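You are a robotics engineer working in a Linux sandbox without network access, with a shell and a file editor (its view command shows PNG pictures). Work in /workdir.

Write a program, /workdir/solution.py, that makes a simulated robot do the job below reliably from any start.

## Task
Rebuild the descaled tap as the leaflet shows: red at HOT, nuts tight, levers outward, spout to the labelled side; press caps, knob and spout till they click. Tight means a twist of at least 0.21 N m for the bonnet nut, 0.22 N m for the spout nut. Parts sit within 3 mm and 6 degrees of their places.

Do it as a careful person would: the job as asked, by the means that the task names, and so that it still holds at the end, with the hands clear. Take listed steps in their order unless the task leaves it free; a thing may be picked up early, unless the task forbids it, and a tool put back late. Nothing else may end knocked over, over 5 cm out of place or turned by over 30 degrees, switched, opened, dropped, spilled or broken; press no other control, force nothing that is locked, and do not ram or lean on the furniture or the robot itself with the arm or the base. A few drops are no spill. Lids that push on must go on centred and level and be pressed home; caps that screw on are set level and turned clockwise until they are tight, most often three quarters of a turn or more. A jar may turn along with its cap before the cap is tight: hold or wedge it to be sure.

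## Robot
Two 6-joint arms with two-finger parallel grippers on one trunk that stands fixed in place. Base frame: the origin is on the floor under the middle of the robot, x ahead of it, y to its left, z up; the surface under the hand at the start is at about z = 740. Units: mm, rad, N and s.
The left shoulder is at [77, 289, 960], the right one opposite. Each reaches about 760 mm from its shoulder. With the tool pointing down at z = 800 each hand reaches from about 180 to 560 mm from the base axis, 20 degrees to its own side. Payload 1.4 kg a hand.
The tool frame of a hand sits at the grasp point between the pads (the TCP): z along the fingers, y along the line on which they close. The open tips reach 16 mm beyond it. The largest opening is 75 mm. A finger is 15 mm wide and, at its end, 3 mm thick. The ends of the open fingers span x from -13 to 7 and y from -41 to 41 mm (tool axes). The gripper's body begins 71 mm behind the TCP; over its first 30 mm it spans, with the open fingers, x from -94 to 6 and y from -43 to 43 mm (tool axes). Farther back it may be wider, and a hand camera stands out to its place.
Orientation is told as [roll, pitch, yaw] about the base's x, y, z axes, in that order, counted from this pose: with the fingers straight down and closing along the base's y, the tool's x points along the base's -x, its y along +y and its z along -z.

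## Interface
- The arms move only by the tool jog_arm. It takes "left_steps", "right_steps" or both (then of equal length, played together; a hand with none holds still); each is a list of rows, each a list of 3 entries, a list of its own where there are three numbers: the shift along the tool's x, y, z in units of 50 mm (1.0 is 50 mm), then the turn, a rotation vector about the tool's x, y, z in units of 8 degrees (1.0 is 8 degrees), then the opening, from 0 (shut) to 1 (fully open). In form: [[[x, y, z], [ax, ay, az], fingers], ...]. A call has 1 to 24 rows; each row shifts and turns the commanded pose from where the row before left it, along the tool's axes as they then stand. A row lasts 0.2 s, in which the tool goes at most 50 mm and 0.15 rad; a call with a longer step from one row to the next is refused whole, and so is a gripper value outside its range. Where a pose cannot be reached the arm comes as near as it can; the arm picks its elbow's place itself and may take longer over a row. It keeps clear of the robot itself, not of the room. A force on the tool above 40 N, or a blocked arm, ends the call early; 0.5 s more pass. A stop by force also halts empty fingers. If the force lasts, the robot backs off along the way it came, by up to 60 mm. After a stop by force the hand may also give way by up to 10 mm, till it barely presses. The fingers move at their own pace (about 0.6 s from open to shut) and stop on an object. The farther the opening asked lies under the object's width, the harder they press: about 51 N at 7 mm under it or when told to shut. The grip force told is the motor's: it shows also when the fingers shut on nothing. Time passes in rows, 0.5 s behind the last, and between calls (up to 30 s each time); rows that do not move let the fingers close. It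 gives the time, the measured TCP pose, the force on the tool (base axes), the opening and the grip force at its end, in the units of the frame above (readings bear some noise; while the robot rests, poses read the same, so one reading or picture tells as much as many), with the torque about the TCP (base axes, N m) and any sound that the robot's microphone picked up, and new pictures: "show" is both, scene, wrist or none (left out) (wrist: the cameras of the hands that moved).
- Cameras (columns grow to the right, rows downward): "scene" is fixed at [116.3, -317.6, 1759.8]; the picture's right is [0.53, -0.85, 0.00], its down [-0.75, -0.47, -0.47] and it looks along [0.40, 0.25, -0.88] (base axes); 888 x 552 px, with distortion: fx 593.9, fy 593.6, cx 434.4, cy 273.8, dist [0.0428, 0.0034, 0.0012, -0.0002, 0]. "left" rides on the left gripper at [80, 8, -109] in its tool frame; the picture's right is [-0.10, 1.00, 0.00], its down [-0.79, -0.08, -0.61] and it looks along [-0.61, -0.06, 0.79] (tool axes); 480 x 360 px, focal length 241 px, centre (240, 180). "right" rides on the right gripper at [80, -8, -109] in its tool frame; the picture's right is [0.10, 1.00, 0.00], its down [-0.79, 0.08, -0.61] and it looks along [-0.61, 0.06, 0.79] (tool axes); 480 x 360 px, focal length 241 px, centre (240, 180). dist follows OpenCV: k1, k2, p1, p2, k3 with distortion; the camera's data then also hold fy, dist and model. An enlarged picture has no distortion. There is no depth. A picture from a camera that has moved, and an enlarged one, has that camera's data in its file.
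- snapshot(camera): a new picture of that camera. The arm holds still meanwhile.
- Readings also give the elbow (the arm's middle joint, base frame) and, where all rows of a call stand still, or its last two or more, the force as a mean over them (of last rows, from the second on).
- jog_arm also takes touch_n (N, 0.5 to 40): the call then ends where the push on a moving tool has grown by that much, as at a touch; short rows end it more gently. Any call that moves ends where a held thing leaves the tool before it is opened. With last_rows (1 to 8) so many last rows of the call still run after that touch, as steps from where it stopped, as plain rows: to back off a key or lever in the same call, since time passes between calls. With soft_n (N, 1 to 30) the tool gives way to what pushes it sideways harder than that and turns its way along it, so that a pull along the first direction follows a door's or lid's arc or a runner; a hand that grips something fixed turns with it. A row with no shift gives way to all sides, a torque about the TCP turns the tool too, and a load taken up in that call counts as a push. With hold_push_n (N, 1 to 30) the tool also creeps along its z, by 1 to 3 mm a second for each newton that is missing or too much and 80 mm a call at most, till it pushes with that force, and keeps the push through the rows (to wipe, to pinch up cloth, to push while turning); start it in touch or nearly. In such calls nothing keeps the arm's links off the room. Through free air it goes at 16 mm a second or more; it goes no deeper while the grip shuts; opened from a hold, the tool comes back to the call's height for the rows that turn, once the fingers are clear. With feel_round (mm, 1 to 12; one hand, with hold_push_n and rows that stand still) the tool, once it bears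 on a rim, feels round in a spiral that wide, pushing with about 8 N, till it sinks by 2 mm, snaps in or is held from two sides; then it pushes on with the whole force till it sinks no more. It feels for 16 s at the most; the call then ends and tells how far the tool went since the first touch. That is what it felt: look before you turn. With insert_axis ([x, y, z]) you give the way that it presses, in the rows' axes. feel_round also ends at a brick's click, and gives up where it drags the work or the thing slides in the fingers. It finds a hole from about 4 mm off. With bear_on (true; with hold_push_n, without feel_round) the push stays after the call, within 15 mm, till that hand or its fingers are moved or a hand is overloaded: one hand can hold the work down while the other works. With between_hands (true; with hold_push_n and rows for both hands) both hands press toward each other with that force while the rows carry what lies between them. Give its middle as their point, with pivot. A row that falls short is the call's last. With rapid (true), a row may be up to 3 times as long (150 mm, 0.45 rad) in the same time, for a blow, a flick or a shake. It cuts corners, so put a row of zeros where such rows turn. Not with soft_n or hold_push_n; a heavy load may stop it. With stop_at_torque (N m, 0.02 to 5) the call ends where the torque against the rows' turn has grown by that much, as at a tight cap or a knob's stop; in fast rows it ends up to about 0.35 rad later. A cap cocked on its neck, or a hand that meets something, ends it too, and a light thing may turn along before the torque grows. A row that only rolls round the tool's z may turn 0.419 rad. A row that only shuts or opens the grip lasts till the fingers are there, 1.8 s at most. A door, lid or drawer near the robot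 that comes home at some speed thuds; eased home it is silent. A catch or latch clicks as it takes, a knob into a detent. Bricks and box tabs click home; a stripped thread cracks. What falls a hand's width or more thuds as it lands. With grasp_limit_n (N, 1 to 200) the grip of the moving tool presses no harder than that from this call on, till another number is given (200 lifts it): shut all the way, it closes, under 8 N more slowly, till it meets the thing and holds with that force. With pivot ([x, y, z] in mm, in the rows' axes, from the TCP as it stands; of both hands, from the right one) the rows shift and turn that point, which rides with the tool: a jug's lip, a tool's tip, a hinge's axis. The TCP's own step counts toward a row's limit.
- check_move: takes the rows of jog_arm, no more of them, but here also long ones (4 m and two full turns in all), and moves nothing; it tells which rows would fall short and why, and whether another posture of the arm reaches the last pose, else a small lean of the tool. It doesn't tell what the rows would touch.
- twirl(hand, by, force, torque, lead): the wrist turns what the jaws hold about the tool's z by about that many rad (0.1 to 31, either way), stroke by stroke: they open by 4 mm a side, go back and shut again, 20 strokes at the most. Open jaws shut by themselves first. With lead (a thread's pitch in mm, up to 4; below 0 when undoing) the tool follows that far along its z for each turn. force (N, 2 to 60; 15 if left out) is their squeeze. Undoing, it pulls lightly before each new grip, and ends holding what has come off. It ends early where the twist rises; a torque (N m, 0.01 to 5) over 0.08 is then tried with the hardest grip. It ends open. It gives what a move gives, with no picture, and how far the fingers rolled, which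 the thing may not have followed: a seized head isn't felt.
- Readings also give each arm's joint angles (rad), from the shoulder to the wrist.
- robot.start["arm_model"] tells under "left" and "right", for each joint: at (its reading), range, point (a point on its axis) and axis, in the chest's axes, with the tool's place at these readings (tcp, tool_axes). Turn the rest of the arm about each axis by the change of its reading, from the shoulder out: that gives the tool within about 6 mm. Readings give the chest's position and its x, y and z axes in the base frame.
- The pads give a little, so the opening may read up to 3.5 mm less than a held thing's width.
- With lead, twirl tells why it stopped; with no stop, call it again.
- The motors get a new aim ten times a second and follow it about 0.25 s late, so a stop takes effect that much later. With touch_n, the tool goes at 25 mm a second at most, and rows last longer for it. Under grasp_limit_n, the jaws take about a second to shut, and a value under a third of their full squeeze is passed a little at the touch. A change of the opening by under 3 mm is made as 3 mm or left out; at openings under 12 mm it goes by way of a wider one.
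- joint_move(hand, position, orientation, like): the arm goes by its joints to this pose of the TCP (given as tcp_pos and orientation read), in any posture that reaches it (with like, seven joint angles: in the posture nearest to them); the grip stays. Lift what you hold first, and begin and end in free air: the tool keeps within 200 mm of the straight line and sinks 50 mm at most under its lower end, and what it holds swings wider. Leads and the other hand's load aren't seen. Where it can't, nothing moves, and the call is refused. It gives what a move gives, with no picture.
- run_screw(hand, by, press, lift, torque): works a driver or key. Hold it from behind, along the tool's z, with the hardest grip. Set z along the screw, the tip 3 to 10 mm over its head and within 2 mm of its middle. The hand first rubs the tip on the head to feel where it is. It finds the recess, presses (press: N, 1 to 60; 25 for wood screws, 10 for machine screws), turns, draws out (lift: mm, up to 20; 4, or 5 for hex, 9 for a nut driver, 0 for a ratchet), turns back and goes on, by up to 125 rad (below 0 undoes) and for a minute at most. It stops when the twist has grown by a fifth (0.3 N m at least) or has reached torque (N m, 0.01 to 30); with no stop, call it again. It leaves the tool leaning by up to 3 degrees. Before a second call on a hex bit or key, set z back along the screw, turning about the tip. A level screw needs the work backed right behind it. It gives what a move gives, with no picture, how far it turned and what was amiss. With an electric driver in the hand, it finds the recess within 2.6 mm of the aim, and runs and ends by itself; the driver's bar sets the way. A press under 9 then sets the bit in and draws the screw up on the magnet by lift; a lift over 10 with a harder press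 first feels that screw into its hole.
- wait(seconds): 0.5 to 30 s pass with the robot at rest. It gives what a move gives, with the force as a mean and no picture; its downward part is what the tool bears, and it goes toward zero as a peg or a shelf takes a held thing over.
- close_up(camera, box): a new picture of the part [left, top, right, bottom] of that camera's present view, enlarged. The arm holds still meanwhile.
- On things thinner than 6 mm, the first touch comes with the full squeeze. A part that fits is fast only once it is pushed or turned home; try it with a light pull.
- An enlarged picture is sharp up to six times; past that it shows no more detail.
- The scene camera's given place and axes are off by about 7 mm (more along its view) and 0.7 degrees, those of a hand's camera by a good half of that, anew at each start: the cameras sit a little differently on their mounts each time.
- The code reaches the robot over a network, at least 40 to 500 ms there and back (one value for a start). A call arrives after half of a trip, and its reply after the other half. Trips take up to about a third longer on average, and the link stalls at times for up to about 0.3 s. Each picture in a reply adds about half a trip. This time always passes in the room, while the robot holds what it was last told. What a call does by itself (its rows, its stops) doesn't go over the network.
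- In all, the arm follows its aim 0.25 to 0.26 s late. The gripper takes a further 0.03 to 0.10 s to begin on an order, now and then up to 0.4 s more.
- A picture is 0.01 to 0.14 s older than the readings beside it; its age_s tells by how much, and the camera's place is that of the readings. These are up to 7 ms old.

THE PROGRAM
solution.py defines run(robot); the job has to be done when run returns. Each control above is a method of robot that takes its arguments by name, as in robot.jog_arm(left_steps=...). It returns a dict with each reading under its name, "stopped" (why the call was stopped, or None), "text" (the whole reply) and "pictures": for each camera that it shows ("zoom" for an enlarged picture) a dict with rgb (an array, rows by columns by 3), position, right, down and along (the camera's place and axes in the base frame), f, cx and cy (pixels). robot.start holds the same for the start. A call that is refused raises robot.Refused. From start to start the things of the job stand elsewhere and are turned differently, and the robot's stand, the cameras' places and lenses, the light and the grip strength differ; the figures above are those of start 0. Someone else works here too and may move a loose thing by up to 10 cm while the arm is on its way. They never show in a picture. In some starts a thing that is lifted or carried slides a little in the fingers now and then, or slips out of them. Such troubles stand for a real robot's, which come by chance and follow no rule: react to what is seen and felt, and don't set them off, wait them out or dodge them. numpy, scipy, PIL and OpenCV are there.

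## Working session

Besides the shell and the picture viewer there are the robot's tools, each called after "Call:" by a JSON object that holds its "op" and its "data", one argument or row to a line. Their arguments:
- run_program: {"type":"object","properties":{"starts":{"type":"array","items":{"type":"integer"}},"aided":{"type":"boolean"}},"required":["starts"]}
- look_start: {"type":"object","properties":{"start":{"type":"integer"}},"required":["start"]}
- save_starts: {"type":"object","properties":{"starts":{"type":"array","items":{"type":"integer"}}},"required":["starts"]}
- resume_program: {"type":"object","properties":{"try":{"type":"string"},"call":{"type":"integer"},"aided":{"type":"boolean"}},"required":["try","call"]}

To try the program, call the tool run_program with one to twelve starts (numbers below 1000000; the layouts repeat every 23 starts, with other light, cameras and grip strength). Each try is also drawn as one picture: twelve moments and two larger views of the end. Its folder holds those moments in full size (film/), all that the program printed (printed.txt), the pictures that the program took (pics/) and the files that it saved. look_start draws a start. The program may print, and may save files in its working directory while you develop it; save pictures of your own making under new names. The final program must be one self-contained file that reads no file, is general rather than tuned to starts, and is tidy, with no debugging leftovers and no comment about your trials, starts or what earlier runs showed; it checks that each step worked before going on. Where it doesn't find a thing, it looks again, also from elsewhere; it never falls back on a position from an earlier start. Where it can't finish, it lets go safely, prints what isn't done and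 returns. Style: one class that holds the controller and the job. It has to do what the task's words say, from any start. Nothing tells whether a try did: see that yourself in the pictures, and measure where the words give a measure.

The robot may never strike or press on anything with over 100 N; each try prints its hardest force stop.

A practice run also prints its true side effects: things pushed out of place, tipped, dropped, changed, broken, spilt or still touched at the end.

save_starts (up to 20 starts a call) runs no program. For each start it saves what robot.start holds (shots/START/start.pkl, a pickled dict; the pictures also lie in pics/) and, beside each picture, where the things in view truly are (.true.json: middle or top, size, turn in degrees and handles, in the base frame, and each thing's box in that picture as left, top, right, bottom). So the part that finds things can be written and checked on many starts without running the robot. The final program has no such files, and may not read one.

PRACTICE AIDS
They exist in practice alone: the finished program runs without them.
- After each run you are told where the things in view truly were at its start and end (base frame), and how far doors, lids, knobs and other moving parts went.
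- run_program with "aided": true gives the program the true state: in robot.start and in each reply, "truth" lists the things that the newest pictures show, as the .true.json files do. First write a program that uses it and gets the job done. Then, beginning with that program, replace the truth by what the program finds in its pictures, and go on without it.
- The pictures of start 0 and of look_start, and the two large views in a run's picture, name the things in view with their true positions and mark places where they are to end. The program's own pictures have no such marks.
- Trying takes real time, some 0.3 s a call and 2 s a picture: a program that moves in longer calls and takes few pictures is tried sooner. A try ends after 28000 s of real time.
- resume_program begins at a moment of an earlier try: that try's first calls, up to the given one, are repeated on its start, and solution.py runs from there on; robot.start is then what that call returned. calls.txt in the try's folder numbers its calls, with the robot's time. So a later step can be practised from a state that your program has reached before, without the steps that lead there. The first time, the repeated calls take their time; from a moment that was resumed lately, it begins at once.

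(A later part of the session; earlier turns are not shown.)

```bash
cd /workdir && wc -l src/*.py exp/*.py && cat src/q_handle.py
```

```text
   101 src/a_head.py
   322 src/b_solids.py
    24 src/b_tap.py
    41 src/b_uparts.py
    56 src/b_vkinds.py
    44 src/c_const.py
   246 src/m_motion.py
    97 src/n_see.py
   166 src/p_plan.py
   185 src/p_survey.py
   412 src/q_handle.py
    54 src/q_screw.py
    73 src/q_swing.py
   153 src/r_job.py
     4 src/z_run.py
    25 exp/e1.py
    21 exp/e2.py
    22 exp/e3.py
     2 exp/e4.py
    14 exp/e5.py
     2 exp/full.py
    27 exp/lib.py
    14 exp/m.py
  2105 total

    # ------------------------------------------------------------------------------------------------------- measuring

    @staticmethod
    def extent(body):
        """The middle of a body, in its own frame, and the span that shows all of it."""
        points = skin(Record(pose=np.eye(4), solids=body.solids))
        return (points.min(0) + points.max(0)) / 2, norm(np.ptp(points, axis=0)) + 22

    @staticmethod
    def height(part):
        return part.pose[2, 3] - part.seat[2, 3]

    def match(self, views, part, grid, turns, spread, others):
        """Finds a part in the views among the shifts and turns, and fits it.  Returns the matched share.  The spout is
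        placed by its foot alone."""
        body = Record(pose=part.pose, solids=part.solids[:1] if part.name == 'spout' else part.solids)
        middle = self.extent(body)[0]
        blur = max(1.5, 0.4 * pixels_per_mm(views[0], apply(body.pose, middle)))
        body.pose = search(views, body, grid, turns, blur, others)[1]
        share = refine(views, body, middle, spread, others)
        part.pose = body.pose
        self.note('match', views, [part], others, share)  # DEV
        return share

    @staticmethod
    def find_bow(views, spout, others):
        """Swings the spout's pose round its riser to where its bow shows.  Returns how well it does."""
        for reach, step, blur in (180, 2.5, 3), (3, 0.5, 1.5):
            bow = Record(pose=spout.pose, solids=spout.solids[2:])
            grid = shifts(both_ways(UP, 4, 0.8), both_ways(spout.pose[:3, 0], 1.6, 0.8))
            score, swung = search(views, bow, grid, both_ways(spout.pose[:3, 2], reach * DEG, step * DEG), blur, others)
            spout.pose = frame(spout.pose[:3, 3], swung[:3, :3])
        print('    bow', round(score, 2), round(bearing(spout.pose[:3, 0]) / DEG, 1))  # DEV
        return score

    def surroundings(self, part):
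        """What may hide a standing part.  The rack is taken as a little lower, lest it seem to hide what stands on it."""
        return self.grippers() + [Record(pose=shifted(body.pose, -5 * UP), solids=body.solids) if body is self.rack else body
                                  for body in self.bodies(part)]

    def sight_loose(self, arm, part, reach):
        """Measures a standing part with a hand's camera.  Returns whether it is within reach mm of where it was."""
        before, (middle, span), grid = part.pose, self.extent(part), level_grid(reach, 0.8)
        turns = both_ways(UP, min(part.kind.period / 2, reach * DEG), 4 * DEG)
        lean = 0.02 if part.name == 'rod' or part.on_post else 0.001
        spread = [5, 5, 0.2 * reach, lean, lean, 0.1 if part.kind.period else 1e-4]
        if part.name == 'rod':
            middle, span = part.kind.hold, 70
        elif part.name == 'spout':
            middle, span, turns, spread = STUB * UP, 50, UNTURNED, [0.3, 0.3, 0.3, 1e-4, 1e-4, 1e-4]
            grid = shifts(both_ways(self.tool(arm)[:3, 1], reach, 0.4), both_ways(UP, reach / 2, 0.4))
        view = self.look(arm, apply(before, middle), span + 2 * reach)
        if self.match([view], part, grid, turns, spread, self.surroundings(part)) > 0.55:
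            return True
        part.pose = before
        return False

    def register(self, view, at):
        """Corrects the pose of an enlarged view by what is fast on the tap so far.  It tries shifts across the view
        first and, if these match poorly, also small turns and shifts along it.  Returns whether enough was in view."""
        fixed, others = self.landmarks()
        edges, (right, down, along) = outline(view, fixed, others), view.pose[:3, :3].T
        if len(edges) < 100:
            return False
        grid, blur = shifts(both_ways(right, 8, 0.4), both_ways(down, 8, 0.4)), max(1.5, 0.3 * pixels_per_mm(view, at))
        steps = [np.r_[4 * a * along, 0.02 * (b * right + c * down)] for a, b, c in product((0, -1, 1), repeat=3)]
        fits = []
        for starts in steps[:1], steps[1:]:
            motions = np.vstack([grid @ motion(step, at) for step in starts]).reshape(len(starts), -1, 4, 4)
            scores = np.array([rate(view, edges[::len(edges) // 250 + 1], each, blur) for each in motions])
            for best in np.argsort(-scores.max(1))[:3]:
                fits.append(align([(view, edges)], at, [3, 3, 3, 0.01, 0.01, 0.01], (4, 3, 2, 1.5),
                                  motions[best, scores[best].argmax()]))
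            if fits[0][2] > 0.76:
                break
        moved, _, share = max(fits, key=lambda fit: fit[2])
        view.pose = inverse(moved) @ view.pose
        self.note('register', [view], fixed, others, share)  # DEV
        return True

    def look_from_both(self, arm, part):
        """Views of a part at the tap from both hands, and what may hide it in them.  Notes where the tools truly are."""
        views = []
        for eye in arm, self.other(arm):
            given, registered = self.camera(eye), False
            for x, z, span in part.kind.sights:
                at = apply(part.pose, [x, 0, z])
                views.append(self.look(eye, at, span))
                if not registered:
                    registered, given = self.register(views[-1], at), views[-1].pose
                views[-1].pose = given
            eye.seen = given @ inverse(eye.mount)
        return views, [Record(pose=eye.seen, solids=fingers(eye.width)) for eye in self.arms] + self.bodies(part)

    def sight_held(self, arm, reach):
        """Measures, from both hands, where the held part is over the tap.  Returns how high it is over its seat."""
        part, tool = arm.held, self.tool(arm)
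        self.check_grip(arm)
        part.pose = tool @ part.grip
        views, others = self.look_from_both(arm, part)
        spread, fits = [2, 2, 2, 0.02, 0.02, 0.05 if part.kind.period else 1e-4], []
        yaws = both_ways(UP, 2 * reach * DEG * (part.name == 'lever'), 3 * DEG)
        for reach, turns in (reach, yaws), (12, both_ways(tool[:3, 1], 24 * DEG, 6 * DEG)):
            part.pose = arm.seen @ part.grip
            grid = shifts(*(both_ways(axis, limit, max(0.5, limit / 16)) for axis, limit in zip(tool[:3, :3].T, (reach, 2, reach))))
            fits.append((self.match(views, part, grid, turns, spread, others) - 0.05 * len(fits), part.pose))
            if fits[0][0] > 0.72:
                break
        share, pose = max(fits, key=lambda fit: fit[0])
        print('    held', 'cam', difference(tool, arm.seen)[:3], 'grip change', difference(arm.seen @ part.grip, pose) * [1, 1, 1, 57, 57, 57], np.array([f[0] for f in fits]))  # DEV
        if share >= 0.45:
            part.grip = inverse(arm.seen) @ pose
        part.pose = arm.seen @ part.grip
        if share < 0.45:
            raise Setback('it cannot be seen in the hand')
        return self.height(part)

    def sight_placed(self, arm, part, reach):
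        """Measures, from both hands, a part that is on its post.  Returns whether it was seen there."""
        views, others = self.look_from_both(arm, part)
        spread, fits = [1, 1, 2, 0.06, 0.06, 0.05 if part.kind.period else 1e-4], [(0.62, part.pose)]
        heights = np.unique(np.maximum(self.height(part) + both_ways(1, reach, 5), 0))
        guesses = [part.pose] + [shifted(part.seat, height * UP) for height in heights]
        if part.name == 'lever':
            guesses = [part.seat @ DROOP, part.seat, part.pose]
        elif part.name == 'spout':
            guesses, spread = guesses[1:], [0.3, 0.3, 2, 0.005, 0.005, 1e-4]
        for part.pose in guesses:
            turns = TIPPED * (1 if len(fits) == 1 else 1.5)
            grid = shifts(both_ways(UP, 3, 0.5))
            if part.name == 'lever':
                turns = both_ways(UP, 90 * DEG, 2 * DEG)
            elif part.name == 'bonnet nut':
                turns = both_ways(UP, 30 * DEG, 5 * DEG)
            elif part.name == 'rod':
                turns = np.vstack([0.2 * TIPPED, 0.4 * TIPPED[1:]])
            elif part.name == 'spout':
                turns = UNTURNED
            elif part.name == 'knob':
                turns, grid = UNTURNED, shifts(*(both_ways(axis, 6, 0.6) for axis in np.eye(3)))
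            fits.append((self.match(views, part, grid, turns, spread, others), part.pose))
            if fits[-1][0] > 0.85:
                break
        share, part.pose = max(fits, key=lambda fit: fit[0])
        print('    placed', difference(part.seat, part.pose) * [1, 1, 1, 57, 57, 57], np.array([f[0] for f in fits[1:]]))  # DEV
        return share > fits[0][0] and (part.name != 'spout' or self.find_bow(views, part, others) > 0.3)

    def sight_washer(self, arm, part):
        """Looks down into a post.  Returns whether grey rubber shows at its bottom, with bare brass above."""
        at = self.over_seat(part, 75)[:3, 3]
        yaw = bearing(at - arm.points[0])
        self.travel(arm, self.raised(arm, frame(at - 10 * unit((at - arm.points[0]) * [1, 1, 0]) + 125 * UP, leaning(20 * DEG, yaw)), 0))
        view = self.look(arm, at, 60)
        self.register(view, at)

        def warmth_of(*circles):
            points = apply(part.seat, np.vstack([circle(r, z)[:, :3] for r, z in circles]))
            return warmth(view, points[~hidden(points, view.pose[:3, 3], [self.tap])])

        rim, wall, bottom = warmth_of((11.3, 24.1)), warmth_of((8.6, 15), (8.6, 18)), warmth_of((5.5, 10), (6.5, 10))
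        print('    washer', rim, wall, bottom, view.pose[:3, 3] - at)  # DEV
        self.note('bore', [view], [Record(pose=part.seat, solids=part.solids)], [self.tap], bottom)  # DEV
        return bottom < 0.35 * rim < wall

    def tip_height(self, arm):
        """How high the fingertips are over the table, as the hand's camera sees it."""
        at = apply(self.tool(arm), FINGERTIP)
        view = self.look(arm, at - 10 * UP, 100)
        self.register(view, at)
        return apply(view.pose @ inverse(arm.mount), FINGERTIP)[2]

    # -------------------------------------------------------------------------------------------------------- handling

    def other(self, arm):
        return self.left if arm is self.right else self.right

    @staticmethod
    def way_out(part, tool):
        """The shift by which open fingers leave a part: upward, but not through the spout's bow."""
        return -65 * tool[:3, 2] if part.name == 'spout' else 40 * UP

    @staticmethod
    def is_gripping(arm, part):
        return -6 < arm.width - SOFT.get(part.name, part.kind.width) < 3.5

    def check_grip(self, arm):
        if not self.is_gripping(arm, arm.held):
            raise Setback('it has slipped')

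    def grasp(self, arm, part, grip):
        """Shuts the fingers on a part with the tool at grip, following the part to where it is seen."""
        relative, out = inverse(part.pose) @ grip, self.way_out(part, grip)
        self.make_room(arm, grip[:3, 3])
        arm.in_step, arm.opening = False, part.kind.opening
        self.travel(arm, shifted(grip, out))
        for distance, reach in (1, 16), (0.35, 5), (0.07, 3):
            if distance < 1:
                self.expect(self.move(arm, shifted(part.pose @ relative, distance * out), 6))
            if not self.sight_loose(arm, part, reach):
                part.state = 'lost'
                raise Setback('it is not where it was')
            print('    take', distance, part.pose[:3, 3], difference(part.pose @ relative, self.tool(arm)) * [1, 1, 1, 57, 57, 57])  # DEV
        self.settle(arm, part.pose @ relative, FINGERTIP, (1.0, 1.0, 0.7), 10)
        print('    settled', difference(part.pose @ relative, self.tool(arm)) * [1, 1, 1, 57, 57, 57])  # DEV
        self.set_fingers(arm, SOFT.get(part.name, 0), grasp_limit_n=part.kind.squeeze)
        print('    width', arm.width, arm.grip)  # DEV
        if not self.is_gripping(arm, part):
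            raise Setback('the fingers missed it')
        if part.name in SOFT:
            part.solids = [squashed(SHAPES[part.name][0], (arm.width + 0.6) / part.kind.width)]
            part.pose = frame(part.pose[:3, 3], turn((bearing(self.tool(arm)[:3, 1]) - np.pi / 2) * UP))
        part.grip = inverse(self.tool(arm)) @ part.pose
        part.grip[1, 3] -= apply(part.grip, part.kind.hold)[1]
        part.sag = WEIGHTS.get(part.name, 0) * self.jacobian(arm, part.pose[:3, 3])[2] / STIFFNESS
        part.state, arm.held = 'held', part

    def lift(self, arm, height=40):
        self.expect(self.move(arm, shifted(self.tool(arm), height * UP), 6))

    def carrying(self, arm, pose, grip):
        """The tool's pose that brings the held part to a pose; a round part is turned to suit the planned grip."""
        tool = pose @ inverse(arm.held.grip)
        return tool if arm.held.kind.keyed else spin(bearing(grip[:3, 1]) - bearing(tool[:3, 1]), pose[:3, 3]) @ tool

    def let_go(self, arm, pose):
        """Leaves the held part at a pose.  Rubber is let spring back between the fingers."""
        part = arm.held
        if part.name in SOFT:
            for opening in np.arange(arm.opening + 3.1, part.kind.width + 4, 3.1):
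                self.set_fingers(arm, opening)
        else:
            self.ease(arm)
        self.set_fingers(arm, part.kind.opening)
        part.pose, part.solids, part.state, arm.held = pose, SHAPES[part.name], 'loose', None
        self.expect(self.move(arm, shifted(self.tool(arm), self.way_out(part, self.tool(arm))), 7))

    def put_down(self, arm, stop, grip):
        """Sets the held part on the table."""
        tool = self.carrying(arm, stop, grip)
        self.make_room(arm, stop[:3, 3])
        self.travel(arm, shifted(tool, 25 * UP))
        self.expect(self.move(arm, shifted(tool, 4 * UP), 6))
        aim = self.loaded(arm, self.lines(arm, [shifted(tool, -UP)], 10)[-1], 0.5, stop[:3, 3])
        self.expect(self.send(arm, [(arm.aim + aim) / 2, aim, aim, aim]))
        pose = self.tool(arm) @ arm.held.grip
        self.let_go(arm, frame([*pose[:2, 3], TABLE], turn(bearing(pose[:3, 0]) * UP)))

    # --------------------------------------------------------------------------------------------------------- fitting

    @staticmethod
    def over_seat(part, height):
        """A part's pose over its seat, with its bottom at a height over the table."""
        return shifted(part.seat, (height - part.kind.seat) * UP)

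    def line_up(self, arm, gate):
        """Brings the held part to just over a gate, so that a dip of the shoulder takes it straight in."""
        part = arm.held
        for attempt in range(12):
            dip = self.jacobian(arm, part.pose[:3, 3])[:3, SHOULDER]
            height = part.pose[2, 3] - TABLE - gate
            near = 1 < height < HOVER + 3
            goal = shifted(self.over_seat(part, gate), ((height if near else HOVER) + 1) * dip / dip[2] - UP)
            step = difference(part.pose, self.carrying(arm, goal, self.tool(arm)) @ part.grip)
            print('    line_up', gate, 'h %.1f' % height, step * [1, 1, 1, 57, 57, 57])  # DEV
            askew = norm(step[3:]) > (2 + 0.2 * attempt) * DEG
            if near and not askew and norm(step[:2]) < part.kind.play + 0.07 * attempt:
                return
            point = (self.tool(arm) @ part.grip)[:3, 3]
            if askew or norm(step[:2]) > 4 or step[2] < -5 or height < 1.5:
                tool = motion(step, point) @ self.tool(arm)
                self.expect(self.follow(arm, self.lines(arm, [shifted(tool, max(8, -step[2]) * UP), shifted(tool, UP)], 4)))
            else:
                tool = shifted(self.tool(arm), 0.85 * step[:3])
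            self.settle(arm, tool, part.grip[:3, 3], (0.4, 0.4, 2.0), 5)
            self.sight_held(arm, 3)
        raise Setback('it does not line up')

    def aim_at_rod(self, arm, knob):
        """The rod has play in its guide, so the knob goes to where the rod is seen."""
        rod = next(part for part in self.parts if part.name == 'rod')
        if not self.sight_placed(arm, rod, 0):
            raise Setback('the rod cannot be seen')
        knob.seat = frame([*apply(rod.pose, 90 * UP)[:2], knob.seat[2, 3]])

    def insert(self, arm, grip):
        """Takes the held part through its gates."""
        part, self.clicked = arm.held, False
        self.stand_by(self.other(arm))
        self.travel(arm, self.carrying(arm, self.over_seat(part, part.kind.gates[0] + 14), grip))
        self.sight_held(arm, 8)
        for gate in part.kind.gates:
            depth = min(part.kind.entry, gate - part.kind.seat)
            for attempt in range(5):
                if part.name == 'knob':
                    self.aim_at_rod(arm, part)
                self.line_up(arm, gate)
                self.dip(arm, part.pose[2, 3] - TABLE - gate + depth)
                if part.name in SOFT:
                    break
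                self.sight_held(arm, 7)
                print('    gate', gate, 'at %.1f' % (part.pose[2, 3] - TABLE - gate), difference(part.seat, part.pose) * [1, 1, 0, 57, 57, 0])  # DEV
                if part.pose[2, 3] - TABLE < gate - 2 or self.clicked:
                    break
                self.lift(arm, 12)
                self.sight_held(arm, 5)
            else:
                raise Setback('it does not go on')
            part.on_post = True

    def lower(self, arm, height):
        """Lets the held part slide down its post till it is at a height over its seat."""
        part = arm.held
        self.expect(self.move(arm, shifted(self.tool(arm), part.seat[:3, 3] + height * UP - part.pose[:3, 3]), 4))
        part.pose = shifted(part.pose, (height - self.height(part)) * UP)

    def approach(self, arm, part, pose, out):
        """Takes the tool to a pose near a part on the tap, from a shift away, correcting it by what its camera sees."""
        self.stand_by(self.other(arm))
        self.travel(arm, self.raised(arm, shifted(pose, out), 0))
        for share in 0.4, 0, 0:
            self.look_from_both(arm, part)
            goal = self.tool(arm) @ inverse(arm.seen) @ shifted(pose, share * out)
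            print('    approach', share, difference(self.tool(arm), goal) * [1, 1, 1, 57, 57, 57])  # DEV
            if norm((goal - self.tool(arm))[:3, 3]) > 6:
                self.expect(self.move(arm, goal, 6))
            else:
                self.settle(arm, goal, FINGERTIP, (0.6, 0.6, 2.0), 6, 0.5 * DEG)

    def press_spout(self, part):
        """Takes the spout by the foot of its bow, from above, so that the flat pads swing it into line, and presses it
        home.  It cannot be turned once it has clicked."""
        arm, point = self.right, apply(part.seat, (STUB + RISER + self.height(part)) * UP)
        pose = frame(point + 7 * part.seat[:3, 0], leaning(22 * DEG, bearing(-part.seat[:3, 0]))) @ frame(-FINGERTIP)
        arm.opening = 60
        self.approach(arm, part, pose, 70 * UP)
        try:
            self.set_fingers(arm, 0, grasp_limit_n=part.kind.squeeze)
            print('    width', arm.width, difference(pose, self.tool(arm)) * [1, 1, 1, 57, 57, 57])  # DEV
            if not self.is_gripping(arm, part):
                raise Setback('the fingers missed it')
            self.bear_down(arm, point, lambda: self.clicked, PUSHES[-2], True)
        finally:
            self.ease(arm)
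            self.set_fingers(arm, 60)
            self.move(arm, self.raised(arm, shifted(self.tool(arm), 70 * UP), 0), 7)
        self.stand_by(arm)

    def bring_home(self, arm):
        """Presses the held part, which is on its post, into its seat.  The spout is only lowered: it is not in line yet."""
        part, clicking = arm.held, arm.held.name in CLICKING

        def home():
            return self.clicked or self.sight_held(arm, 7) < 0.8 and not clicking

        if self.height(part) > 9 and part.name not in PUSHED:
            self.lower(arm, 4 if clicking else 1)
        if part.name != 'spout':
            self.bear_down(arm, part.pose[:3, 3], home, PUSHES[-2] if part.name in PUSHED else 11, clicking)

    def push_home(self, arm, part, limit):
        """Presses a part that stands on its post down with the fingertips."""
        arm.opening, top = PUSHED[part.name]
        point = apply(part.pose, top * UP)
        turned = (leaning(tilt, bearing(point - arm.points[0])) for tilt in part.kind.tilts)
        poses = [frame(point + 8 * UP, rotation) @ frame(-FINGERTIP) for rotation in turned]
        strains = [self.strain(arm, [pose, shifted(pose, -25 * UP)], np.zeros((1, 3)), part.kind) for pose in poses]
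        over = poses[np.argmin(np.maximum(strains, 1))]
        self.travel(arm, shifted(over, 15 * UP))
        self.expect(self.move(arm, over, 5))
        for attempt in range(6):
            if not self.sight_placed(arm, part, 0):
                return
            ahead, dip = self.height(part) / 4, self.jacobian(arm, point)[:3, SHOULDER]
            step = apply(part.pose, top * UP) - apply(arm.seen, FINGERTIP) - ahead * UP
            aside = step - step[2] * dip / dip[2]
            print('    aim', aside, step[2])  # DEV
            if norm(aside) < 0.7 + 0.15 * attempt:
                break
            self.settle(arm, shifted(self.tool(arm), 0.8 * aside), FINGERTIP, (0.4, 0.4, 2.0), 5)
        self.dip(arm, -step[2] - ahead - 1)

        def home():
            part.pose = shifted(part.seat, min(self.height(part), self.tip_height(arm) - part.seat[2, 3] - top) * UP)
            print('      tip at %.1f' % self.height(part))  # DEV
            return self.clicked or self.height(part) < 0.3 and part.name not in CLICKING

        self.bear_down(arm, point, home, limit, part.name in CLICKING)
        self.ease(arm)
        self.lift(arm, 25)

    def see_home(self, arm, part):
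        """Checks that a part which was let go of is in its seat, and presses it home if it is not.  A part that is down and
        has had two pushes of full force without a sound must have clicked unheard."""
        for attempt in range(6):
            if part.name == 'washer' and self.sight_washer(arm, part):
                return
            if not self.sight_placed(arm, part, 15):
                self.stand_by(arm)
                if not self.sight_placed(arm, part, 60):
                    part.state = 'lost'
                    raise Setback('it is not on its post')
            down = self.height(part) < 1.8 and lean_of(part.pose) < (8 if part.name == 'lever' else 5) * DEG
            if down and (self.clicked or attempt >= 2 or part.name not in CLICKING):
                return
            if part.name == 'spout':
                self.press_spout(part)
            elif part.name in PUSHED:
                self.push_home(arm, part, 5 + 3 * attempt if lean_of(part.pose) > 8 * DEG else PUSHES[-1])
            else:
                break
        raise Setback('it does not go home')
```

```bash
cd /workdir && cat src/r_job.py src/z_run.py src/q_screw.py src/q_swing.py exp/full.py exp/lib.py exp/e4.py
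```

```text
    # ------------------------------------------------------------------------------------------------------------ the job

    def prepare(self):
        self.find_tap()
        for arm in self.right, self.left:
            self.calibrate_from_above(arm)
        self.hot_side = 1 if self.hot_side >= 0 else -1
        self.find_lost()
        for arm in self.left, self.right:
            self.calibrate_close_by(arm)
        save(self, 'cal')  # DEV

    def seat(self, name, post):
        side = post * self.hot_side
        place = [GUIDE if name in ('rod', 'knob') else 0, side * SIDE_POST, KINDS[name].seat]
        return self.tap.pose @ frame(place, turn((np.pi if name == 'spout' else side * np.pi / 2) * UP))

    def choose(self, name, colour, seat):
        """Of the loose parts of a kind, the one that is easiest to take to a seat."""
        parts = [part for part in self.parts if (part.name, part.colour) == (name, colour)]
        if not any(part.state == 'loose' for part in parts):
            self.find_lost()
        parts = [part for part in parts if part.state == 'loose']
        if not parts:
            raise Setback('it cannot be found')
        seating = self.grips(parts[0], seat, True)
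        part = min(parts, key=lambda part: (self.best_carry(self.grips(part, part.pose), seating)[0], part.pose[0, 3]))
        part.seat = seat
        return part

    def best_grip(self, part, pose):
        """The arm and the tool's pose that are best for working on a part on its post."""
        grips = self.grips(part, pose, True)
        if not grips:
            raise Setback('no grip reaches it')
        return min(grips.values(), key=lambda grip: grip[0])[1:]

    def fetch(self, part):
        """Picks a part up, by way of a stop on the table if need be.  Returns the arm and the grip at the seat."""
        for _ in range(3):
            arm, taking, leaving, stop = self.plan(part)
            print('##', part.name, arm.name, 'relay' if stop is not None else '', 'tilt', round(np.arccos(-taking[2, 2]) / DEG), 'yaw', round(bearing(taking[:3, 2]) / DEG), round(bearing(leaving[:3, 2]) / DEG), 'call', self.robot.n)  # DEV
            self.grasp(arm, part, taking)
            part.on_post = False
            self.lift(arm)
            if stop is None:
                return arm, leaving
            self.put_down(arm, stop, leaving)
        raise Setback('no grip reaches it')

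    def regrasp(self, part):
        """Takes hold of a part again that stands on its post.  Returns the arm and the grip."""
        arm, grip = self.best_grip(part, part.pose)
        slack = wrap(bearing(grip[:3, 1]) - bearing(part.pose[:3, 0]), STROKE) if part.name == 'bonnet nut' else 0
        self.grasp(arm, part, spin(-(slack % STROKE), part.pose[:3, 3]) @ grip)
        self.stand_by(self.other(arm))
        return arm, grip

    def mount(self, part, arm, grip):
        """Takes a part on from wherever it is to its seat."""
        seat = part.seat
        if part.state == 'loose' and part.on_post and part.name == 'spout':
            return self.see_home(arm, part)
        if part.state == 'loose':
            fast = part.on_post and (self.clicked or self.height(part) < (3.5 if 'nut' in part.name else 1.8))
            arm, grip = self.regrasp(part) if fast else self.fetch(part)
        self.carry = arm, grip
        if not part.on_post:
            try:
                self.insert(arm, grip)
            finally:
                part.seat = seat
        if 'nut' in part.name:
            if self.height(part) > 12:
                self.lower(arm, 7)
            if self.sight_held(arm, 7) > 3.5:
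                self.dip(arm, self.height(part) - 3)
                self.sight_held(arm, 7)
            self.screw(arm, grip)
        else:
            if part.name not in SOFT and not self.clicked:
                self.bring_home(arm)
            self.let_go(arm, part.pose)
        self.see_home(arm, part)

    def recover(self, part):
        """After a setback: gets the hands clear, and finds out where the part is."""
        for arm in self.arms:
            arm.in_step = False
            if arm.held and not self.is_gripping(arm, arm.held):
                part.pose, part.solids, part.state, arm.held = self.tool(arm) @ part.grip, SHAPES[part.name], 'lost', None
            if arm.held and part.on_post:
                self.let_go(arm, self.tool(arm) @ part.grip)
            elif arm.post is None:
                if not arm.held:
                    self.set_fingers(arm, max(arm.width, part.kind.opening))
                clear = shifted(self.tool(arm), 40 * UP if arm.held else self.way_out(part, self.tool(arm)))
                self.move(arm, self.raised(arm, clear, 0), 6)
        if part.state == 'lost':
            part.on_post = False
            self.find_lost(part.pose[:3, 3])

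    def fit(self, name, colour, post):
        """Does one step of the leaflet."""
        part, self.carry, self.clicked = None, (None, None), False
        if name == 'spout':
            self.parts[-1].state = 'lost'
        for attempt in range(ATTEMPTS):
            try:
                if part and attempt:
                    self.recover(part)
                if not part or not (part.state == 'held' or part.on_post):
                    part = self.choose(name, colour, self.seat(name, post))
                self.mount(part, *self.carry)
            except Setback as setback:
                print(f'{name}: {setback}')
                continue
            part.state = 'fitted'
            if name not in (*HANDLES, 'rod', 'spout'):
                part.pose = part.seat
            return
        raise Setback(f'the {name} could not be fitted')

    def withdraw(self, arm):
        """Leaves what a hand still holds on its post or on the table, and takes the hand away."""
        arm.in_step, part = False, arm.held
        if part and (part.on_post or not self.is_gripping(arm, part)):
            self.let_go(arm, self.tool(arm) @ part.grip)
        elif part:
            stop = frame(self.free_spots(part)[0][0], turn(bearing((self.tool(arm) @ part.grip)[:3, 0]) * UP))
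            self.put_down(arm, stop, self.tool(arm))
        self.park(arm)

    def run(self):
        steps, askew = list(STEPS), []
        try:
            self.prepare()
            while steps:
                self.fit(*steps[0])
                steps.pop(0)
                askew = self.straighten()
                save(self, str(len(STEPS) - len(steps) - 1))  # DEV
        except Setback as setback:
            print(f'Stopped: {setback}.')
        for arm in sorted(self.arms, key=lambda arm: arm.post is not None):
            try:
                self.withdraw(arm)
            except Setback as setback:
                print(f'The {arm.name} hand could not be taken away: {setback}.')
        undone = [f'fit the {colour} {name}' if colour else f'fit a {name}' for name, colour, _ in steps]
        undone += [f'straighten a {name}' for name in askew]
        print('Not done: ' + ', '.join(undone) + '.' if undone else 'The tap is rebuilt.')


def run(robot):
    TapBuilder(robot).run()

    # -------------------------------------------------------------------------------------------------------- screwing

    def arc(self, arm, pose, axis, start, end):
        """Joint readings that take the tool clockwise round an axis, between two angles from a pose."""
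        path = [arm.q]
        for angle in np.linspace(start, end, int(abs(end - start) / (4 * DEG)) + 2):
            path.append(self.solve(arm, spin(-angle, axis) @ pose, path[-1]))
            if path[-1] is None:
                raise Setback('a pose is out of reach')
        return path[1:]

    def twist(self, arm, pose, axis, start, end, **options):
        """Turns a nut between two angles, bearing lightly on it.  Returns whether the torque stopped it."""
        path = self.arc(arm, pose, axis, start, end)
        aims = [self.led(arm, q, q - before) - 2 * self.jacobian(arm, axis, q)[2] / STIFFNESS for before, q in zip(path, path[1:])]
        stopped = self.send(arm, aims + aims[-1:], **options)
        print('    twist %.0f %.0f' % (start / DEG, end / DEG), arm.torque[2], arm.width, stopped or '')  # DEV
        if stopped and 'torque' not in stopped:
            self.expect(stopped)
        return bool(stopped)

    def screw(self, arm, grip):
        """Turns the held nut, stroke by stroke, till it is tight.  Strokes start at the heading of the planned grip."""
        part = arm.held
        axis, idle, heights = (self.tool(arm) @ part.grip)[:3, 3], [], [self.height(part)]
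        angle = min(wrap(bearing(grip[:3, 1]) - bearing(self.tool(arm)[:3, 1])), STROKE - 5 * DEG)
        pose = spin(angle, axis) @ self.tool(arm)
        for stroke in range(1, 61):
            stopped = self.twist(arm, pose, axis, angle, STROKE, stop_at_torque=0.25)
            if stopped:
                angle = wrap(bearing(pose[:3, 1]) - bearing(self.tool(arm)[:3, 1]))
            else:
                angle = STROKE
                idle.append(arm.torque[2])
            friction = np.median(idle[:5]) if idle else 0.15
            while arm.torque[2] - friction < TIGHT and angle < STROKE:
                self.twist(arm, pose, axis, angle, angle + 3 * DEG)
                angle += 3 * DEG
            part.tight = arm.torque[2] - friction >= TIGHT and self.is_gripping(arm, part)
            self.ease(arm)
            self.set_fingers(arm, part.kind.opening + 2)
            part.state, arm.held = 'loose', None
            if part.tight:
                return self.lift(arm)
            self.expect(self.follow(arm, self.arc(arm, shifted(pose, -2 * UP), axis, angle, 0)[::2] + self.arc(arm, shifted(pose, -2 * UP), axis, 0, 0)[:1]))
            if stroke % 4 == 1 and self.sight_placed(arm, part, 0):
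                heights.append(self.height(part))
                pose, axis = shifted(pose, (heights[-1] - heights[-2]) * UP), axis + (heights[-1] - heights[-2]) * UP
                if len(heights) > 5 and heights[-1] > max(heights[-4] - 0.5, 1.0):
                    raise Setback('it does not take the thread')
            self.set_fingers(arm, 0, grasp_limit_n=part.kind.squeeze)
            angle = 0
        raise Setback('it does not get tight')

    # --------------------------------------------------------------------------------------------------- straightening

    @staticmethod
    def offset(part):
        """The level shift that takes a part's handle to its place."""
        point = HANDLES[part.name][0]
        return (apply(part.seat, point) - apply(part.pose, point)) * [1, 1, 0]

    def pinch(self, part):
        """How to nudge a part's handle toward its place by shutting the fingers: the arm, the tool's pose, the opening."""
        point, width, _ = HANDLES[part.name]
        now, step = apply(part.pose, point), self.offset(part)
        across = step if part.name == 'knob' else part.pose[:3, 1]
        step = unit(across) * np.clip(step @ unit(across), -18, 18)
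        jaws = Record(width=width, opening=width + 2 * norm(step) + (8 if part.name == 'knob' else 14))
        obstacles = self.obstacles(part)
        obstacles = obstacles[np.linalg.norm(obstacles[:, :2] - now[:2], axis=1) > 10]
        options = []
        for arm in self.arms:
            if (now[1] - self.tap.pose[1, 3]) * arm.side > -60:
                for aside in -105, -90, -75, 75, 90, 105:
                    yaw = bearing(across) + aside * DEG
                    swing = wrap(yaw - bearing(now - arm.points[0]))
                    for tilt in np.arange(8, 57, 8) * DEG if abs(swing) < 2 else ():
                        pose = frame(now + step, leaning(tilt, yaw)) @ frame(-FINGERTIP)
                        cost = self.strain(arm, [pose, shifted(pose, 40 * UP)], obstacles, jaws)
                        options.append((cost + swing ** 2 + (abs(aside) != 90) + (tilt / (30 * DEG) - 1) ** 2, arm, pose))
        cost, arm, pose = min(options, key=lambda option: option[0], default=(np.inf, None, None))
        if cost == np.inf:
            raise Setback('no grip reaches it')
        return arm, pose, jaws.opening

    def nudge(self, part):
        """Shuts the fingers lightly round a part's handle, centred on where it is to go, and holds the hand there."""
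        arm, pose, opening = self.pinch(part)
        arm.opening = opening
        try:
            self.approach(arm, part, pose, 40 * UP)
            q, before = arm.q, self.tool(arm)
            self.set_fingers(arm, 0, grasp_limit_n=15)
            for _ in range(6):
                print('    nudged', arm.width, apply(inverse(before) @ self.tool(arm), FINGERTIP) - FINGERTIP, arm.force)  # DEV
                if abs(apply(inverse(before) @ self.tool(arm), FINGERTIP)[1]) < 0.6:
                    break
                self.expect(self.send(arm, [arm.aim + share * (q - arm.q) for share in (0.5, 1, 1)]))
        finally:
            self.ease(arm)
            self.set_fingers(arm, opening)
            self.move(arm, self.raised(arm, shifted(self.tool(arm), 40 * UP), 0), 7)

    def straighten(self):
        """Sees to it that the levers point outward and the knob stands over its guide, as far as they are on.
        Returns the names of those that do not."""
        askew = []
        for part in self.parts:
            if part.state != 'fitted' or part.name not in HANDLES:
                continue
            for attempt in range(ATTEMPTS + 1):
                try:
                    for arm in self.arms:
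                        self.stand_by(arm)
                    seen = self.sight_placed(self.right, part, 0)
                    print('    straight?', part.name, seen, self.offset(part))  # DEV
                    if seen and norm(self.offset(part)) < HANDLES[part.name][2] * (1 + attempt / 20):
                        break
                    if seen and attempt < ATTEMPTS:
                        self.nudge(part)
                except Setback as setback:
                    print(f'{part.name}: {setback}')
            else:
                askew.append(part.name)
        return askew
def main(spy):
    TapBuilder(spy).run()
def slim(v): return Record(**{k:x for k,x in vars(v).items() if k not in('image','maps')})
NOTES=[]
def _note(self,tag,views,bodies,others,share):
    for v in views:
        k=len(NOTES); e=outline(v,bodies,others)
        NOTES.append(dict(k=k,tag=tag,n=self.robot.n,name=getattr(bodies[-1],'name','tap'),share=share,view=slim(v),edges=e.astype('f'),poses=[(getattr(x,'name','tap'),x.pose.copy()) for x in bodies],
            arms=[(self.tool(a),a.width) for a in self.arms]))
TapBuilder.note=_note; OUT['notes']=NOTES
def save(b,tag):
    st=dict(n=b.robot.n,arms=[{k:v for k,v in vars(a).items() if k!='held'} for a in b.arms],held=[None if a.held is None else [p is a.held for p in b.parts].index(True) for a in b.arms],
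      parts=[{k:v for k,v in vars(p).items() if k not in('solids','kind')} for p in b.parts],tap=b.tap.pose,rack=b.rack and b.rack.pose,
      rest={k:v for k,v in vars(b).items() if k not in('robot','arms','left','right','parts','tap','rack','carry')},start={k:v for k,v in b.robot.start.items()})
    pickle.dump(st,open('ck_%s.pkl'%tag,'wb')); print('== checkpoint',tag,'call',b.robot.n,'t',b.robot.last['t'])
def restore(spy,path):
    st=pickle.load(open(path,'rb')); now=spy.start; spy.n=st.get('n',0); spy.start=st['start']; b=TapBuilder(spy); vars(b).update(st['rest']); b.tap=Record(name='tap',pose=st['tap'],solids=tap_solids()); b.rack=Record(name='rack',pose=st['rack'],solids=rack_solids())
    b.parts=[Record(**{'on_post':p['state']=='fitted','tight':False,'sag':0.0,**p},solids=SHAPES[p['name']],kind=KINDS[p['name']]) for p in st['parts']]
    for p in b.parts:
        if p.seat is not None:
            p.seat=p.seat.copy(); p.seat[2,3]=TABLE+p.kind.seat
            if p.state=='fitted' and p.name not in ('lever','rod','knob','spout'): p.pose=p.seat
    for a,d,h in zip(b.arms,st['arms'],st['held']): vars(a).update(d); a.held=None if h is None else b.parts[h]
    if 'left_tcp_pos' in now:
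        for a in b.arms: b.read(a,now)
    return b
def snap(b,a,p,t,span=70):
    at=apply(p.seat,b.extent(p)[0]) if p.name not in SOFT else p.seat[:3,3]*[1,1,0]+[0,0,TABLE+76]
    for e in (a,b.other(a)): OUT.setdefault('v',[]).append((p.name+' '+t,slim(b.look(e,at,span))))
def fit_simple(b,step): b.fit(*step); print('askew',b.straighten())
def slim(v): return Record(**{k:x for k,x in vars(v).items() if k not in('image','maps')})
```

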